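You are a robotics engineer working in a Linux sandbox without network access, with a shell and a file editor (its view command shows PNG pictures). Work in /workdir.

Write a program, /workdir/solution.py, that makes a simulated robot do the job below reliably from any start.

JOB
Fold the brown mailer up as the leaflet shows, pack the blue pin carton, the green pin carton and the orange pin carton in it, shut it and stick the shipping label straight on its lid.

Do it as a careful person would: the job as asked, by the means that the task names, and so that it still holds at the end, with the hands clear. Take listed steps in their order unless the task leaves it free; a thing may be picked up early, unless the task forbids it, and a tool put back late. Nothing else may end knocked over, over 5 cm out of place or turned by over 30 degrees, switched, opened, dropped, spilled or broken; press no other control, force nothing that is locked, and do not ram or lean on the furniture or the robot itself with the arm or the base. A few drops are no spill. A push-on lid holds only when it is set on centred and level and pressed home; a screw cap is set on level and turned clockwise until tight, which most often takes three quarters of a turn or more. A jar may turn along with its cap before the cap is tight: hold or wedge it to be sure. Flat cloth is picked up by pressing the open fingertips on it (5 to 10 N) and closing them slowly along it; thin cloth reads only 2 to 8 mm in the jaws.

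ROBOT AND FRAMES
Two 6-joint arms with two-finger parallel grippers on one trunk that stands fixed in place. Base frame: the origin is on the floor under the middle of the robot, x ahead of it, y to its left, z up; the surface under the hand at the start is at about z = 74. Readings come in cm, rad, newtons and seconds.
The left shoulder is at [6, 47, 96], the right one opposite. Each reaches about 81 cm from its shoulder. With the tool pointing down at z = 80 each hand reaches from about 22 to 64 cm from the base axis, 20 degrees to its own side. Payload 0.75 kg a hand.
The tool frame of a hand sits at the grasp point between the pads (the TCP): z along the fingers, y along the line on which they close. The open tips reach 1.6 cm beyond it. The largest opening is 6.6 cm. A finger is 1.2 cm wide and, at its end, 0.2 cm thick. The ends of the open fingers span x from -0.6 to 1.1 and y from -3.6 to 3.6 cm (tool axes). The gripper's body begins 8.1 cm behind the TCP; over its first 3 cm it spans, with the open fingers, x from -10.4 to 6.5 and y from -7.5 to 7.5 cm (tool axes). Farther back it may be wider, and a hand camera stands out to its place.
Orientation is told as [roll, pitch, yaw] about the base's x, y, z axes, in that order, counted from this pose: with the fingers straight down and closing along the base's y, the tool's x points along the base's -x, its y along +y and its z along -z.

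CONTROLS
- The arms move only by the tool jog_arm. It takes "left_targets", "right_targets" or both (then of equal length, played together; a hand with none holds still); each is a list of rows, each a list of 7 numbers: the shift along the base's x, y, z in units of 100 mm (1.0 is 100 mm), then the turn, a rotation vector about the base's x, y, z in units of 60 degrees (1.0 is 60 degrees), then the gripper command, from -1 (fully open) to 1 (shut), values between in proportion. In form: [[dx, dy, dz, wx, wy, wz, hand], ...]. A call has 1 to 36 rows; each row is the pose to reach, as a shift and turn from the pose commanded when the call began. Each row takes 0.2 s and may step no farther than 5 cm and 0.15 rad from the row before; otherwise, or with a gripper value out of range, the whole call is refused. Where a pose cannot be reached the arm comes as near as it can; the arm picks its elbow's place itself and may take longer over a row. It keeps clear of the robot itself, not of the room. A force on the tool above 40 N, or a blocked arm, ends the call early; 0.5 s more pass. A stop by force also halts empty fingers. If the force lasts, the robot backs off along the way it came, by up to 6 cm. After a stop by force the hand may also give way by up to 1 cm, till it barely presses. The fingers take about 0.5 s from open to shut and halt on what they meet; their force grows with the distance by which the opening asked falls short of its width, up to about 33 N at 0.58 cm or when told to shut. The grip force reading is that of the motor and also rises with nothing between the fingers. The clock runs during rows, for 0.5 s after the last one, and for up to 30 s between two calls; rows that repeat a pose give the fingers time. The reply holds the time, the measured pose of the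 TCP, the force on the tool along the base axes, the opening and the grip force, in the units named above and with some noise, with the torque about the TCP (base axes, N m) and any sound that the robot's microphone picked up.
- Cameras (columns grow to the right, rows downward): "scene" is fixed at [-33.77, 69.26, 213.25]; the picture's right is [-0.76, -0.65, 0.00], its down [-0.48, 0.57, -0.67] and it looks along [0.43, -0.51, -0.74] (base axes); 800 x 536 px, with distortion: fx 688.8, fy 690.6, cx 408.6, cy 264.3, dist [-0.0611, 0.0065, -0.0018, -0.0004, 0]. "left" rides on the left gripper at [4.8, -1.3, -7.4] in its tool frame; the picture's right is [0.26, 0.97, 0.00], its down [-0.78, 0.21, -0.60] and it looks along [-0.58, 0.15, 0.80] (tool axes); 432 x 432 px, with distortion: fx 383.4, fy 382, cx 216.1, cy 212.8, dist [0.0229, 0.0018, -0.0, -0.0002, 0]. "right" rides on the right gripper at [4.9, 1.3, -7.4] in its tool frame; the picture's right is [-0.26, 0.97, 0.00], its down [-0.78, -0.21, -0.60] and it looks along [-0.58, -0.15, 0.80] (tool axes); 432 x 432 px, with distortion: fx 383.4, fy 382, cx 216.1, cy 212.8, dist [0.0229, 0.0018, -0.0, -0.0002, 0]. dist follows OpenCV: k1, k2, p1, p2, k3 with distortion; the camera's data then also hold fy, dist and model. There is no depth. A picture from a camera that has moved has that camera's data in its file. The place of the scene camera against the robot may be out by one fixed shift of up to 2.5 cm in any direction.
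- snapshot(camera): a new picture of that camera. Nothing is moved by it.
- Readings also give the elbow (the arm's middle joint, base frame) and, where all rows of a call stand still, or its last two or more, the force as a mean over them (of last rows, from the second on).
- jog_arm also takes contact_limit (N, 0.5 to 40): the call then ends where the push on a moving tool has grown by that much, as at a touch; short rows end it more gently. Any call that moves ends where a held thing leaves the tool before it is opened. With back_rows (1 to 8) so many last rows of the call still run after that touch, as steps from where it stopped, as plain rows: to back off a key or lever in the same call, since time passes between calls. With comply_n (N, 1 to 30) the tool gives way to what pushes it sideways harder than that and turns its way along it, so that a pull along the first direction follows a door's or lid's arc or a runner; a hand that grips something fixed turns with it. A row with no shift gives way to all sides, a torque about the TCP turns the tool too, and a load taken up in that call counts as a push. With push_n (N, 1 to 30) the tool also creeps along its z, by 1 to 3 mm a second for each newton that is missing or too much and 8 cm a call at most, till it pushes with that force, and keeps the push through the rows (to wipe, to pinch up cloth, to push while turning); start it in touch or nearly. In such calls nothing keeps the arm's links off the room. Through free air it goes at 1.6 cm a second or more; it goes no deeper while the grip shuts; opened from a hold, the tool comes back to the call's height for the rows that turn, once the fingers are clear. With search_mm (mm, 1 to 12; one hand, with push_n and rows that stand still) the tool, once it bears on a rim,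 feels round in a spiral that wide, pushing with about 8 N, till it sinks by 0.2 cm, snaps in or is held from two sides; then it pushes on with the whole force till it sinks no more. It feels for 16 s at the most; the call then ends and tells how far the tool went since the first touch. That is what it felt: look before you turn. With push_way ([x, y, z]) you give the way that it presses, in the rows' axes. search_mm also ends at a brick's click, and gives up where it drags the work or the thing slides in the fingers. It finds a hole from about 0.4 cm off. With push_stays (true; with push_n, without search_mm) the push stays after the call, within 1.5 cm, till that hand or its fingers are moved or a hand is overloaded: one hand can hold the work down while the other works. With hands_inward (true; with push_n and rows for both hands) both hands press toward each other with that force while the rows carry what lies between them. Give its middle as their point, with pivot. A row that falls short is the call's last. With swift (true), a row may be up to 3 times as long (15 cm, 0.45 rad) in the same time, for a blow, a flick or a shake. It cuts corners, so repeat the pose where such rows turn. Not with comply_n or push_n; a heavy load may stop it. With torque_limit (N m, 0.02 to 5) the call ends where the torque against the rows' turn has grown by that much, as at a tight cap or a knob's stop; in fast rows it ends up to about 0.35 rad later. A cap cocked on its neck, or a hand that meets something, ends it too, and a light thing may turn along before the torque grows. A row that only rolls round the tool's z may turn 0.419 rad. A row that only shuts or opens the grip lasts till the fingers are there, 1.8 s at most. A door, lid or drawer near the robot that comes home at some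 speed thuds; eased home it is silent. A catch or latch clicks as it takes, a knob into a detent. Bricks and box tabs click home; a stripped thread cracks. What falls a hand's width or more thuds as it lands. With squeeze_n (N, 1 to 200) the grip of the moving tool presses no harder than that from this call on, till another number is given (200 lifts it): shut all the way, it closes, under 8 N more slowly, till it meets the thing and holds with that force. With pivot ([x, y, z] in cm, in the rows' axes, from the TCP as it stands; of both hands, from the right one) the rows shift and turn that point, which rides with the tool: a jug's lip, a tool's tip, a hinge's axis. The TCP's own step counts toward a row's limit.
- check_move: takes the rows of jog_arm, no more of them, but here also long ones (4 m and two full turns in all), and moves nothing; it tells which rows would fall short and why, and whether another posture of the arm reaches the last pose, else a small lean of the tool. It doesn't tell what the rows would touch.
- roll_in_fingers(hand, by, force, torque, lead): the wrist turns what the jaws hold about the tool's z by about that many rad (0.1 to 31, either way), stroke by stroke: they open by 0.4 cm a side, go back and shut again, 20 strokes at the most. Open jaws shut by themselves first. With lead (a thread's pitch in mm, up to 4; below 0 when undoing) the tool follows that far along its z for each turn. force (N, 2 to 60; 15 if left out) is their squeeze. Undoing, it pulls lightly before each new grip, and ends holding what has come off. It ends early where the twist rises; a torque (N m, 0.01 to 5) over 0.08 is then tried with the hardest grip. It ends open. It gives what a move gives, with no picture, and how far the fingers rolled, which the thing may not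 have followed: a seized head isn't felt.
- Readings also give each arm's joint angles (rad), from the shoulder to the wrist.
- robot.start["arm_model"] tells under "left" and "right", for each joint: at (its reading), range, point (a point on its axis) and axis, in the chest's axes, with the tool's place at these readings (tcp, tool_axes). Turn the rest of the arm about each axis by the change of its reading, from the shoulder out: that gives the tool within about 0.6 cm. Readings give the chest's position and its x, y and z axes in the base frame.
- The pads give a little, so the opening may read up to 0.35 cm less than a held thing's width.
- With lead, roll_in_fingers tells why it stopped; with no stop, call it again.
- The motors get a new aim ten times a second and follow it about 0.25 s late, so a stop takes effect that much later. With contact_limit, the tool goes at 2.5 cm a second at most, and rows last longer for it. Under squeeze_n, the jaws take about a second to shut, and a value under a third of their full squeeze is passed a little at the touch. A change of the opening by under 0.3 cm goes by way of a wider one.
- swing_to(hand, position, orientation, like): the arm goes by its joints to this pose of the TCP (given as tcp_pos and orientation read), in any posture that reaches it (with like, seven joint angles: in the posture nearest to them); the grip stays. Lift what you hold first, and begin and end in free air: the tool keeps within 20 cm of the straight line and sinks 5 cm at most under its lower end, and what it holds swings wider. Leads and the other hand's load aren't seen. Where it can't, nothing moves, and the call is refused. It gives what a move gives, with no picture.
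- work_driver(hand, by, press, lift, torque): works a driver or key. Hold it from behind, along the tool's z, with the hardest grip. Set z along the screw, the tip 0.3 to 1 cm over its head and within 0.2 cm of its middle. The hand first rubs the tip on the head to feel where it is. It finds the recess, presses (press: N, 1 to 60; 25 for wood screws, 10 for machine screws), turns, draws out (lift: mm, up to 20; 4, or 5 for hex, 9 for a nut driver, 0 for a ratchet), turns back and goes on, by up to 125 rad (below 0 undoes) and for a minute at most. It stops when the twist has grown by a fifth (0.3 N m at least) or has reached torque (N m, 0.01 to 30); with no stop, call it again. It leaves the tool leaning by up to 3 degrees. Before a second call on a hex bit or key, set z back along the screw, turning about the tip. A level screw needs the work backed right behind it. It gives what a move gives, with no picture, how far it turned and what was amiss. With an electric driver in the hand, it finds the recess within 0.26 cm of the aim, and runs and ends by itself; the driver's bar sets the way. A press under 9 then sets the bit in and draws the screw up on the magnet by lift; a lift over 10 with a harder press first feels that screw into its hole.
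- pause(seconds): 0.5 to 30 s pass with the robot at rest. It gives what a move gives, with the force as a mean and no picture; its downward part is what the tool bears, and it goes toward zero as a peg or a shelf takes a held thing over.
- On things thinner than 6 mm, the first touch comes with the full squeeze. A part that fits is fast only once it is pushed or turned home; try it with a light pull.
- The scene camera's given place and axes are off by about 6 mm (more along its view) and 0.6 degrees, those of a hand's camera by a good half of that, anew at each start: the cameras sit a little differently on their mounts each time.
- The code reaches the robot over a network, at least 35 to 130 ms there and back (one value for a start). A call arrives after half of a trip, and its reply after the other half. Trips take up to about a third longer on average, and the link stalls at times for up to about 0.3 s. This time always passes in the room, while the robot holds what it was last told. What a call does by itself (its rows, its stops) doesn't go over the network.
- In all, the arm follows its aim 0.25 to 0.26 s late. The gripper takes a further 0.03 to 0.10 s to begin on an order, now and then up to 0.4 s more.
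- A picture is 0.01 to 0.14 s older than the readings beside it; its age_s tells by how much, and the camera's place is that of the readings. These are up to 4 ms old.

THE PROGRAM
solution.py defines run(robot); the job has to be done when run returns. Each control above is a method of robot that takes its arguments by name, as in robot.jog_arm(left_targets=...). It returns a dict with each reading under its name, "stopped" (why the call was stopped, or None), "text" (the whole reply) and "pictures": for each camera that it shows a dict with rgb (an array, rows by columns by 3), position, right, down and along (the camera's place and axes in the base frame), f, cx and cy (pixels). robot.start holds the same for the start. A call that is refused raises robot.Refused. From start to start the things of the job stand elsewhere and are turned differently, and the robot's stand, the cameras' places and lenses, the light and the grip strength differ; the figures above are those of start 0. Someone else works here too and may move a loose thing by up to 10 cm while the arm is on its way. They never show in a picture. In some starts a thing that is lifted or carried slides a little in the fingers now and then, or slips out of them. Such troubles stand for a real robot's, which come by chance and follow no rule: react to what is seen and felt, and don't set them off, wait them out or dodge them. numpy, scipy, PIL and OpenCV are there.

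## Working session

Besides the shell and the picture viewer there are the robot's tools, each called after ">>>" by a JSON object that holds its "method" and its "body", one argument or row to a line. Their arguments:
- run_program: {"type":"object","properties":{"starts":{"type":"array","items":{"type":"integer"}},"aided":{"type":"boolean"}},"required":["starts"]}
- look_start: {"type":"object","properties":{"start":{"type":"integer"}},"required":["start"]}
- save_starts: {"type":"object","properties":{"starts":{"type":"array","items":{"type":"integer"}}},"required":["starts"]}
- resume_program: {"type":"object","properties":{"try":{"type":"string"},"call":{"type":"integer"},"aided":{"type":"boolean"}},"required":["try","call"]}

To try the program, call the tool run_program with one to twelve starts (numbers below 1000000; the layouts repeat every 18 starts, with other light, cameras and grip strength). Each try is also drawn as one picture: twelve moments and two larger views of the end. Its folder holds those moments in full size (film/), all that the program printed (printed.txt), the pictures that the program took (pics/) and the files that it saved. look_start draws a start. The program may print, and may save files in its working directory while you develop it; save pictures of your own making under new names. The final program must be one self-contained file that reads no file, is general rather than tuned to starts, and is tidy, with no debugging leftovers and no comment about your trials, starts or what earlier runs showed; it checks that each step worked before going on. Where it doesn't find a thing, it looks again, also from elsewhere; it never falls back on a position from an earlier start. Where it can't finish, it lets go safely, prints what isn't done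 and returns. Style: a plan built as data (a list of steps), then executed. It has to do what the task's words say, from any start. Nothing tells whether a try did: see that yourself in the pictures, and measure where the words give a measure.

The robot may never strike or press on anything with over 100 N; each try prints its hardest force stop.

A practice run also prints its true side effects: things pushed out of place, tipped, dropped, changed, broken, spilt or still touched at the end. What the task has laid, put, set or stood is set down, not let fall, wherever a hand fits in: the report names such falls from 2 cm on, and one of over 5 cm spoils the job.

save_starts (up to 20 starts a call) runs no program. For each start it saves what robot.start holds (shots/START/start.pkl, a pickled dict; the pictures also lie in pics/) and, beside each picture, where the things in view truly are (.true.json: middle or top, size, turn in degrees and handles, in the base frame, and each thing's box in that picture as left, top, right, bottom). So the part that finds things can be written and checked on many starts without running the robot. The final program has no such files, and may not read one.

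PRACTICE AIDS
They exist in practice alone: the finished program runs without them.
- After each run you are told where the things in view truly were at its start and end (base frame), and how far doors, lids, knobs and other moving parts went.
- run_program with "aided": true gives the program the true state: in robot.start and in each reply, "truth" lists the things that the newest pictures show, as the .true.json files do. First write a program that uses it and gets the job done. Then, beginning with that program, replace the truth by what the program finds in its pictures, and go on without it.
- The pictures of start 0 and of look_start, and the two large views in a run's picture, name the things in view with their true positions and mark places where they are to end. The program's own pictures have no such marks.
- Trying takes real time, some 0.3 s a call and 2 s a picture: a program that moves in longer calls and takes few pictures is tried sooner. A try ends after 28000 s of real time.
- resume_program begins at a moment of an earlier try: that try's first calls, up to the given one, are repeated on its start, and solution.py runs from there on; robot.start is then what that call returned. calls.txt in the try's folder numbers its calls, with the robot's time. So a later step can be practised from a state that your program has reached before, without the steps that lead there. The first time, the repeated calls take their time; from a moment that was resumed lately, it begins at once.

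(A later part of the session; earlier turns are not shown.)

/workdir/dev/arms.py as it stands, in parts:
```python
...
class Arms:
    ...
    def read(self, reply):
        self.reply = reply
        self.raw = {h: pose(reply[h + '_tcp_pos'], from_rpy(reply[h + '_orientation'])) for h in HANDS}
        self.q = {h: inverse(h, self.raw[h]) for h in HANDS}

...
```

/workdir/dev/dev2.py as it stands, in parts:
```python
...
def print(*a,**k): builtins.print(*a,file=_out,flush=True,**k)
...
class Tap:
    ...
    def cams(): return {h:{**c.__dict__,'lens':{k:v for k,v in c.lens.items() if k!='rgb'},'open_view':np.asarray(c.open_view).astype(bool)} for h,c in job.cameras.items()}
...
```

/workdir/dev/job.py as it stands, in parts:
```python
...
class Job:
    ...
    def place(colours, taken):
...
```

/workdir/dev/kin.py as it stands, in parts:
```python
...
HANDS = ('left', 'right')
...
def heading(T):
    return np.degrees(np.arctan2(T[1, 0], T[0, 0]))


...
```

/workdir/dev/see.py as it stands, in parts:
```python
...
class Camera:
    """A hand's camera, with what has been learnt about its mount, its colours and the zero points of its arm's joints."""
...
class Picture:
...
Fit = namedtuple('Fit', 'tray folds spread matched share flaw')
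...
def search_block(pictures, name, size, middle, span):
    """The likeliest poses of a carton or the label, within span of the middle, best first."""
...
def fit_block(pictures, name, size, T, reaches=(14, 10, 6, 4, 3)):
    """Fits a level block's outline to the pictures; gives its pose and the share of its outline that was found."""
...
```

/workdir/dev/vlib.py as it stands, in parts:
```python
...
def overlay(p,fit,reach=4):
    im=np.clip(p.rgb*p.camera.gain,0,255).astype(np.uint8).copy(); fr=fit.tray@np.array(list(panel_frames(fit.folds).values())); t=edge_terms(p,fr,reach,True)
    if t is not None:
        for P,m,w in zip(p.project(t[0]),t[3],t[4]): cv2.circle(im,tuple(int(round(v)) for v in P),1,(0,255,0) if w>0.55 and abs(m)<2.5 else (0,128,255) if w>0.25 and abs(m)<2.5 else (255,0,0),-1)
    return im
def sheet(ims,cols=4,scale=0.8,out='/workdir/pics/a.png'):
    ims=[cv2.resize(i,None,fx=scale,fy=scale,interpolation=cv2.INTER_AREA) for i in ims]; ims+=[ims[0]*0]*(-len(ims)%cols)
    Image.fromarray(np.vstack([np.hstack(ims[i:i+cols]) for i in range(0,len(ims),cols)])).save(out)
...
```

```bash
cd /workdir/runs; for d in $(ls -d * | tail -4); do echo "#### $d"; grep -v '^ \.' $d/out.txt | cut -c1-190 | tail -n 45; done
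```

```text
#### 070_start13
== survey call 0 t 0.0
BLOCK 0 blue (array([50.72, 32.83]), 29) ([50.4, 32.8, 74.8], 30.0, 0)
BLOCK 1 green (array([27.21, 44.  ]), 8) ([27.0, 43.8, 74.8], 9.0, 0)
BLOCK 2 orange (array([50.19, 48.28]), -15) ([49.8, 48.2, 74.8], -15.0, 0)
BLOCK 3 label (array([ 32.51, -36.43]), 30) ([32.5, -36.3, 81.5], 30.0, 0)
lane 9.262099796021147 {'left': array([ 0. ,  0. ,  0.1, -0.3, -0.6,  6. ]), 'right': array([-0.3, -0.7,  0.6, -0.4, -0. , -0.4])}
== make_room call 27 t 23.4
BLOCK 4 blue (array([50.59, 32.9 ]), 30) ([50.4, 32.8, 74.8], 30.0, 0)
== place_blank call 34 t 39.3
LOOK 0 [37] lr ok=True flaw=0.001 m=294 sh=0.94 e[ 0.18 -0.01] y-0.2 
LOOK 1 [46] lr ok=True flaw=0.001 m=307 sh=0.94 e[ 0.12 -0.06] y0.1 
== squeeze_flaps call 46 t 53.8
   ! 51 ['stopped in row 5 (left hand): the force on the tool passed its limit at 41 N (the readings are from after the stop); the commanded pose is now the measured one']
FAIL irst + 36] for h in HANDS}, free)
    ~~~~~~~~~^^^^^^^^^^^^^^^^^^^^^^^^^^^^^^^^^^^^^^^^^^^^^^^^^^^^^^^^^
  File "solution.py", line 297, in send
    raise Trouble(f'the arms were stopped: {stop}')
<run_path>.Trouble: the arms were stopped: stopped in row 5 (left hand): the force on the tool passed its limit at 41 N (the readings are from after the stop); the commanded pose is now the 

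== fail call 51 t 61.0
#### 070_start2
== survey call 0 t 0.0
BLOCK 0 blue (array([44.74, 56.05]), 16) ([45.3, 55.8, 74.8], 16.0, 0)
BLOCK 1 green (array([51.21, 34.31]), 76) ([51.7, 34.1, 74.8], 76.0, 0)
BLOCK 2 orange (array([26.19, 43.42]), 39) ([26.7, 43.2, 74.8], 39.0, 0)
BLOCK 3 label (array([ 49.55, -31.8 ]), 23) ([49.5, -32.1, 81.5], 23.0, 0)
lane 12.0 {'left': array([ 0.1, -0.3,  0.4, -1.6,  1.2, -0.5]), 'right': array([ 1. , -0.2,  0.4, -1.5, -1.1, -1.5])}
== make_room call 27 t 21.4
BLOCK 4 orange (array([26.08, 43.36]), 39) ([26.7, 43.2, 74.8], 39.0, 0)
   ! 32 ['stopped in row 2 (left hand): the force on the tool passed its limit at 40 N (the readings are from after the stop); the commanded pose is now the measured one']
make_room: the arms were stopped: stopped in row 2 (left hand): the force on the tool passed its limit at 40 N (the readings are from after the stop); the commanded pose is now the measured 
BLOCK 5 orange None ([23.2, 37.9, 74.8], 39.0, 0)
BLOCK 6 orange None ([23.2, 37.9, 74.8], 39.0, 0)
BLOCK 7 orange None ([23.2, 37.9, 74.8], 39.0, 0)
BLOCK 8 orange None ([23.2, 37.9, 74.8], 39.0, 0)
BLOCK 9 orange None ([23.2, 37.9, 74.8], 39.0, 0)
BLOCK 10 orange None ([23.2, 37.9, 74.8], 39.0, 0)
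BLOCK 11 orange None ([23.2, 37.9, 74.8], 39.0, 0)
BLOCK 12 orange None ([23.2, 37.9, 74.8], 39.0, 0)
BLOCK 13 orange None ([23.2, 37.9, 74.8], 39.0, 0)
BLOCK 14 orange None ([23.2, 37.9, 74.8], 39.0, 0)
make_room: the orange carton was not found
BLOCK 15 orange None ([23.2, 37.9, 74.8], 39.0, 0)
BLOCK 16 orange None ([23.2, 37.9, 74.8], 39.0, 0)
BLOCK 17 orange None ([23.2, 37.9, 74.8], 39.0, 0)
BLOCK 18 orange None ([23.2, 37.9, 74.8], 39.0, 0)
BLOCK 19 orange None ([23.2, 37.9, 74.8], 39.0, 0)
BLOCK 20 orange None ([23.2, 37.9, 74.8], 39.0, 0)
BLOCK 21 orange None ([23.2, 37.9, 74.8], 39.0, 0)
BLOCK 22 orange None ([23.2, 37.9, 74.8], 39.0, 0)
BLOCK 23 orange None ([23.2, 37.9, 74.8], 39.0, 0)
BLOCK 24 orange None ([23.2, 37.9, 74.8], 39.0, 0)
make_room: the orange carton was not found
GAVE UP
#### 070_start3
== survey call 0 t 0.0
BLOCK 0 blue (array([36.17, 21.2 ]), -8) ([35.8, 21.3, 74.8], -7.0, 0)
BLOCK 1 green (array([32.36, 29.99]), 6) ([31.9, 30.0, 74.8], 7.0, 0)
BLOCK 2 orange (array([43.88, 35.8 ]), -5) ([43.4, 36.1, 74.8], -3.0, 0)
BLOCK 3 label (array([ 51.02, -38.84]), 32) ([51.3, -38.6, 81.5], 33.0, 0)
lane 7.007197159482896 {'left': array([ 2.4,  0. , -0.2, -5.1, -1.7, -2.4]), 'right': array([-2.1, -0.5,  0.4,  4.8,  1.5,  0.6])}
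== make_room call 27 t 23.4
BLOCK 4 orange (array([43.8 , 35.89]), -4) ([43.4, 36.1, 74.8], -3.0, 0)
BLOCK 5 green (array([32.35, 30.03]), 6) ([31.9, 30.0, 74.8], 7.0, 0)
BLOCK 6 blue (array([36.17, 21.24]), -8) ([35.8, 21.3, 74.8], -7.0, 0)
== place_blank call 47 t 60.2
LOOK 0 [50] lr ok=True flaw=0.001 m=298 sh=0.94 e[-0.04  0.04] y-0.4 
LOOK 1 [59] lr ok=True flaw=0.002 m=308 sh=0.95 e[ 0.05 -0.05] y-0.9 
LOOK 2 [68] lr ok=True flaw=0.002 m=320 sh=0.95 e[ 0.04 -0.06] y-0.9 
== squeeze_flaps call 68 t 87.0
LOOK 3 [77] lr ok=False flaw=0.404 m=24 sh=0.08 e[ 1.69 -3.31] y-4.7 front=0-0 Li=15-15 Lo=75-75 Lt=14-14 Ri=13+19 Ro=12-12 Rt=15-15
   OVERRIDE pose
FAIL ob,*p[1:])
                                                         ~~~~^^^^^^^^^^^^
  File "solution.py", line 998, in squeeze_flaps
    job.require(hand + ' inner', 15)
    ~~~~~~~~~~~^^^^^^^^^^^^^^^^^^^^^
  File "solution.py", line 767, in require
    raise Trouble(f'the {crease} crease stands at {self.folds[crease]:.0f} degrees')
<run_path>.Trouble: the right inner crease stands at 13 degrees

== fail call 77 t 99.8
#### 070_start7
== survey call 0 t 0.0
BLOCK 0 blue (array([51.46, 28.68]), 1) ([51.0, 28.6, 74.8], 0.0, 0)
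BLOCK 1 green (array([53.22, 21.93]), -10) ([52.8, 21.8, 74.8], -9.0, 0)
BLOCK 2 orange (array([55.77, 35.87]), -17) ([55.2, 35.8, 74.8], -17.0, 0)
BLOCK 3 label (array([ 43.64, -52.38]), -17) ([43.1, -52.7, 81.5], -18.0, 0)
lane 1.5 {'left': array([ 0. ,  0.1, -0.4, -0.3, -0.3, -1. ]), 'right': array([-0.6,  0. , -0.3,  2.6, -0.9,  2. ])}
== make_room call 27 t 22.4
BLOCK 4 blue (array([51.43, 28.7 ]), 0) ([51.0, 28.6, 74.8], 0.0, 0)
BLOCK 5 green (array([53.18, 21.91]), -9) ([52.8, 21.8, 74.8], -9.0, 0)
== place_blank call 40 t 46.9
LOOK 0 [43] lr ok=True flaw=0.001 m=294 sh=0.94 e[0.34 0.06] y0.2 
LOOK 1 [52] lr ok=True flaw=0.001 m=311 sh=0.95 e[0.33 0.11] y-0.4 
== squeeze_flaps call 52 t 61.0
LOOK 2 [62] lr ok=True flaw=0.001 m=278 sh=0.94 e[0.27 0.1 ] y-0.1 front=0+0 Li=10+21 Ri=7+11 Rt=9-9
   OVERRIDE right top
   OVERRIDE left inner
   OVERRIDE right inner
FAIL job,*p[1:])
                                                         ~~~~^^^^^^^^^^^^
  File "solution.py", line 998, in squeeze_flaps
    job.require(hand + ' inner', 15)
    ~~~~~~~~~~~^^^^^^^^^^^^^^^^^^^^^
  File "solution.py", line 767, in require
    raise Trouble(f'the {crease} crease stands at {self.folds[crease]:.0f} degrees')
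<run_path>.Trouble: the left inner crease stands at 10 degrees

== fail call 62 t 74.2
```

```bash
cd /workdir/runs; for d in 070_start7 070_start13 070_start3; do echo "#### $d"; sed -n '/== place_blank/,/FAIL/p' $d/out.txt | grep '^ \.' | cut -c1-175 | tail -n 12; done; grep -n '^ \.' 070_start2/out.txt | head -5 | cut -c1-170; sed -n '/== squeeze/,/== start_back/p' 0[3-5]*/out.txt | head -12 | cut -c1-220; cd ../dev; cat > vb.py <<'E'
# python3 vb.py RUN b|l i j k...
exec(open('/workdir/dev/vlib.py').read())
def load_looks(run):
    C,L,B=pickle.load(open(glob.glob(f'/workdir/runs/{run}*')[0]+'/looks.pkl','rb')); cams={}
    for h in HANDS: cams[h]=Camera.__new__(Camera); cams[h].__dict__.update(C[h])
    def pics(e):
        out=[]
        for h,rgb,q in e['pics']:
            p=Picture.__new__(Picture); p.camera,p.rgb,p.q,p.play=cams[h],rgb,q,np.zeros(6); p.place(); out.append(p)
        return out
    return L,B,pics
if __name__=='__main__' and len(sys.argv)>2:
    ims=[]
    for spec in sys.argv[1:]:
        run,kind,idx=spec.split(':'); L,B,pics=load_looks(run)
        for i in map(int,idx.split(',')):
            if kind=='b': ims+=[np.clip(p.rgb*p.camera.gain,0,255).astype(np.uint8) for p in pics(B[i])]
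            else: ims+=[overlay(p,Fit(*L[i]['fit'])) for p in pics(L[i])]
    sheet(ims,min(4,len(ims)),0.75 if len(ims)>3 else 1)
E
python3 vb.py 070_start2:b:4,5,6,7 070_start7:l:2 070_start3:l:3
```

```text
#### 070_start7
 .[44] press:98 l: e[-0.1 -0.2  0. ] F[1. 1. 2.] w3.97 r: e[0.1 0.2 0. ] F[0. 1. 2.] w4.03 | [34.5 -1. ] y2 t0 
 .[45] press:99 l: e[-0.1 -0.1  0.1] F[ 1. -0.  2.] w3.97 r: e[ 0.   0.  -0.2] F[0. 1. 1.] w4.03 | [34.5 -1. ] y2 t0 
 .[46] press:101 l: e[-0.1  0.   0. ] F[-1.  1. 13.] w3.97 r: e[-0.1 -0.1 -0.1] F[-2. -1. 11.] w4.01 | [34.5 -1. ] y2 t0 
 .[47] press:102 l: e[-0. -0.  0.] F[ 0.  1. 13.] w3.97 r: e[ 0. -0.  0.] F[-1. -1. 16.] w3.99 | [34.5 -1. ] y2 t0 
 .[48] place_blank:277 l: e[ 0.1 -0.1  0.1] F[ 0. -2.  1.] w3.97 r: e[ 0.4 -0.3 -0. ] F[ 1. -0.  7.] w4.07 | [32.3  1. ] y1 t0 
 .[49] lift_off:106 l: e[-0.2 -0.1 -0.2] F[ 1.  0. -3.] w3.97 r: e[-0.1  0.1 -0.1] F[-0. -0. -2.] w4.03 | [32.3  1. ] y1 t0 
 .[53] squeeze_flaps:300 l: e[-0.2  0.   0.3] F[ 1. -0.  1.] w6.59 r: e[ 0.1 -0.3  0. ] F[1. 1. 1.] w6.59 | [32.3  1. ] y1 t0 
 .[54] squeeze_flaps:301 l: e[-0.1  0.  -0.1] F[1. 0. 1.] w6.59 r: e[-0.1 -0.3  0.1] F[ 1. -0.  1.] w6.59 | [32.3  1. ] y1 t0 
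 .[56] squeeze_flaps:303 l: e[-0.1  0.   0.1] F[-2.  3. 20.] w6.59 r: e[-0.1 -0.   0.1] F[-1. -2. 14.] w6.59 | [32.3  1. ] y1 t0 
 .[57] squeeze_flaps:305 l: e[-0.4 -0.7  0.1] F[-1. 10.  1.] w6.59 r: e[ 0.1 -0.5 -0. ] F[ -2. -13.   2.] w6.59 | [32.5  0.4] y1 t0 
 .[58] squeeze_flaps:307 l: e[-0.5 -0.1 -0.5] F[-0.  0. -1.] w6.59 r: e[-0.5  0.2 -0.7] F[ 0. -1. -0.] w6.59 | [33.2  5.5] y-1 t0 Lt=2 Li=10 Rt=9 Ri=7
 .[59] squeeze_flaps:308 l: e[-0.2 -0.  -0.2] F[-2. -0. -3.] w6.59 r: e[ 0.1  0.2 -0.3] F[-0. -1. -2.] w6.59 | [33.2  5.5] y-1 t0 Lt=2 Li=10 Rt=9 Ri=7
#### 070_start13
 .[38] press:98 l: e[-0.2 -0.  -0.2] F[-0.  0.  1.] w4.02 r: e[ 0.2 -0.1  0.1] F[0. 1. 0.] w4.0 | [28.   8.6] y8 t0 
 .[39] press:99 l: e[-0.1 -0.1 -0.1] F[ 1. -0.  2.] w4.02 r: e[-0.  -0.2 -0.1] F[-0.  0.  2.] w4.0 | [28.   8.6] y8 t0 
 .[40] press:101 l: e[-0.2  0.  -0.1] F[-3.  3. 11.] w3.99 r: e[ 0.  -0.1  0.3] F[-2. -8. 17.] w3.98 | [28.1  8.7] y8 t0 
 .[41] press:102 l: e[ 0. -0.  0.] F[ 2.  1. 12.] w3.99 r: e[-0. -0. -0.] F[-1. -3. 16.] w3.98 | [28.1  8.7] y8 t0 
 .[42] place_blank:277 l: e[-0.3  0.2 -0. ] F[-4.  5. 18.] w3.94 r: e[-0.1 -0.   0. ] F[-4. -6. 17.] w3.96 | [31.4  9.3] y2 t0 
 .[43] lift_off:106 l: e[-0.1  0.1 -0.2] F[-0. -1. -2.] w4.02 r: e[ 0.   0.1 -0.3] F[-1. -0. -2.] w4.0 | [31.5  9.4] y1 t0 
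 .[47] squeeze_flaps:300 l: e[-0.1 -0.1  0. ] F[ 1. -1.  1.] w6.6 r: e[-0.1  0.2 -0.1] F[1. 1. 1.] w6.6 | [31.5  9.4] y1 t0 
 .[48] squeeze_flaps:301 l: e[-0.2  0.   0. ] F[ 2. -1.  1.] w6.6 r: e[-0.2  0.1  0. ] F[-0.  0.  1.] w6.6 | [31.5  9.4] y1 t0 
 .[50] squeeze_flaps:303 l: e[-0.2  0.2 -0.1] F[-1.  3. 20.] w6.6 r: e[-0.1 -0.   0.3] F[-4. -6. 19.] w6.6 | [31.5  9.4] y1 t0 
 .[51] squeeze_flaps:305 l: e[0. 0. 0.] F[-0.  1.  1.] w6.58 r: e[0. 0. 0.] F[ 2.  1. -1.] w6.6 | [31.4 10.4] y0 t0 
#### 070_start3
 .[60] press:98 l: e[ 0.1  0.2 -0.2] F[1. 0. 2.] w3.98 r: e[ 0.   0.1 -0.1] F[-1.  0.  1.] w4.0 | [31.8  5.6] y5 t0 
 .[61] press:99 l: e[ 0.1  0.2 -0.1] F[ 1. -0.  1.] w3.98 r: e[ 0.1  0.  -0.1] F[1. 1. 1.] w4.0 | [31.8  5.6] y5 t0 
 .[62] press:101 l: e[0.  0.2 0.1] F[-7. 10. 22.] w3.95 r: e[-0.  -0.2 -0. ] F[-1. -1. 12.] w4.0 | [31.8  5.6] y5 t0 
 .[63] press:102 l: e[ 0.  0. -0.] F[-0.  2. 15.] w3.95 r: e[-0.  0. -0.] F[-1. -0. 14.] w4.0 | [31.8  5.6] y5 t0 
 .[64] place_blank:277 l: e[-0.2 -0.3  0. ] F[-3.  3. 14.] w3.96 r: e[ 0.4 -0.4 -0. ] F[-2. -5. 18.] w4.0 | [32.1  6.6] y2 t0 
 .[65] lift_off:106 l: e[-0.1  0.1 -0. ] F[ 0.  1. -3.] w3.98 r: e[-0.3 -0.1 -0.4] F[ 0. -1. -3.] w4.0 | [32.2  6.7] y2 t0 
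 .[69] squeeze_flaps:300 l: e[ 0.1 -0.  -0.1] F[ 0. -0.  1.] w6.57 r: e[ 0.2  0.1 -0.1] F[ 2. -0.  1.] w6.59 | [32.2  6.7] y2 t0 
 .[70] squeeze_flaps:301 l: e[ 0.   0.1 -0. ] F[ 2. -1.  2.] w6.57 r: e[-0. -0.  0.] F[0. 1. 1.] w6.59 | [32.2  6.7] y2 t0 
 .[71] squeeze_flaps:303 l: e[-0.   0.1  0.2] F[-2.  3. 23.] w6.57 r: e[-0.1 -0.1  0.1] F[-3. -2. 16.] w6.59 | [32.2  6.7] y2 t0 
 .[72] squeeze_flaps:305 l: e[-0.   0.6 -0. ] F[-2. 12.  0.] w6.59 r: e[-0.6  0.8  0.1] F[-1. -9.  2.] w6.59 | [32.3  7.2] y1 t0 
 .[73] squeeze_flaps:307 l: e[-0.3  0.3 -0.4] F[-1.  3. -2.] w6.58 r: e[-0.2 -0.5 -0.7] F[-2. -5.  1.] w6.59 | [32.6  7.9] y2 t0 Lo=22 Lt=20 Li=22 Ro=13 Rt=22 Ri=20
 .[74] squeeze_flaps:308 l: e[ 0.1  0.2 -0.3] F[ 0.  0. -3.] w6.57 r: e[ 0.  -0.3 -0.5] F[-0. -0. -3.] w6.59 | [32.4  8. ] y2 t3 Lo=24 Lt=16 Li=18 Ro=15 Rt=19 Ri=17
9: .[30] grasp_carton:218 l: e[-0.3  0.1 -0.1] F[ 1. -1.  0.] w5.46 | [32.5 13.6] y-20 t0 
11: .[32] grasp_carton:220 l: e[0. 0. 0.] F[-1.  2.  5.] w5.4 | [32.5 13.6] y-20 t0 
13: .[33] recover:772 l: e[0.1 0.  0.2] F[ 2. -1. -2.] w6.6 r: e[-0.3  0.2 -0. ] F[2. 1. 1.] w6.6 | [32.5 13.6] y-20 t0 
14: .[34] recover:773 l: e[0.2 0.1 0.2] F[-1.  0. -2.] w6.6 r: e[-0.5  0.1 -0.8] F[ 1. -0. -2.] w6.6 | [32.5 13.6] y-20 t0 
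26: .[55] recover:772 l: e[-0.  0.  0.] F[ 1.  1. -2.] w6.6 r: e[-0.4  0.1 -0.2] F[-0. -1. -0.] w6.6 | [32.5 13.6] y-20 t0 
```

View /workdir/pics/a.png

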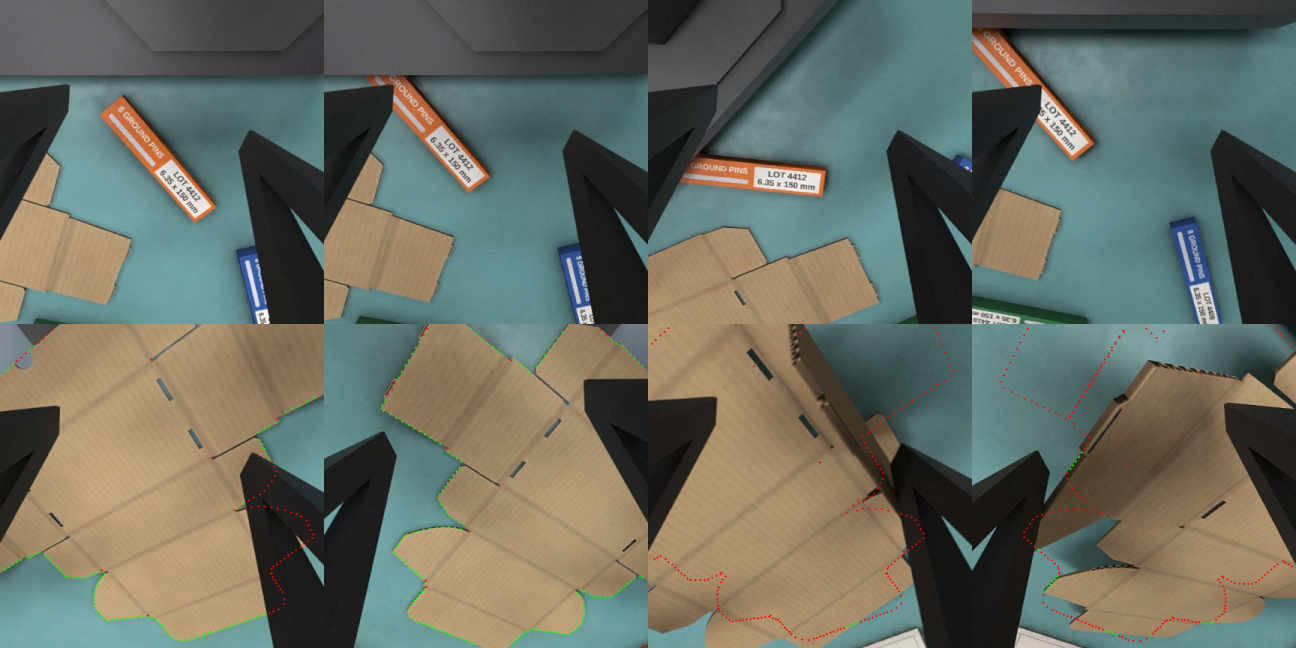

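```bash
cd /workdir/dev; cat > v3.py <<'E'
import sys; sys.argv=sys.argv[:1]
exec(open('/workdir/dev/vb.py').read())
L,B,pics=load_looks('070_start2')
for i in (5,6,7):
    P=pics(B[i]); name,size,mid,span=B[i]['args']
    for g in search_block(P,name,size,mid,span):
        T,sh=fit_block(P,name,size,g); print(i,g[:2,3],heading(g),T[:2,3],heading(T).round(),round(sh,2))
E
python3 v3.py
```

```text
5 [22.58 38.36] 36.0 [22.57 38.08] 38.0 0.54
5 [26.08 40.86] 36.0 [26.66 41.3 ] 38.0 0.34
5 [19.08 35.86] 36.0 [19.61 35.77] 38.0 0.16
6 [22.58 38.36] 42.0 [22.62 38.14] 38.0 0.52
6 [19.08 35.36] 42.0 [19.08 35.35] 39.0 0.12
6 [26.08 41.36] 42.0 [26.65 41.3 ] 38.0 0.27
7 [23.  38.5] 42.0 [22.65 38.2 ] 38.0 0.48
7 [19.5 35.5] 42.0 [19.4 35.6] 37.0 0.09
7 [26.5 41. ] 36.0 [26.7  41.38] 38.0 0.23
```

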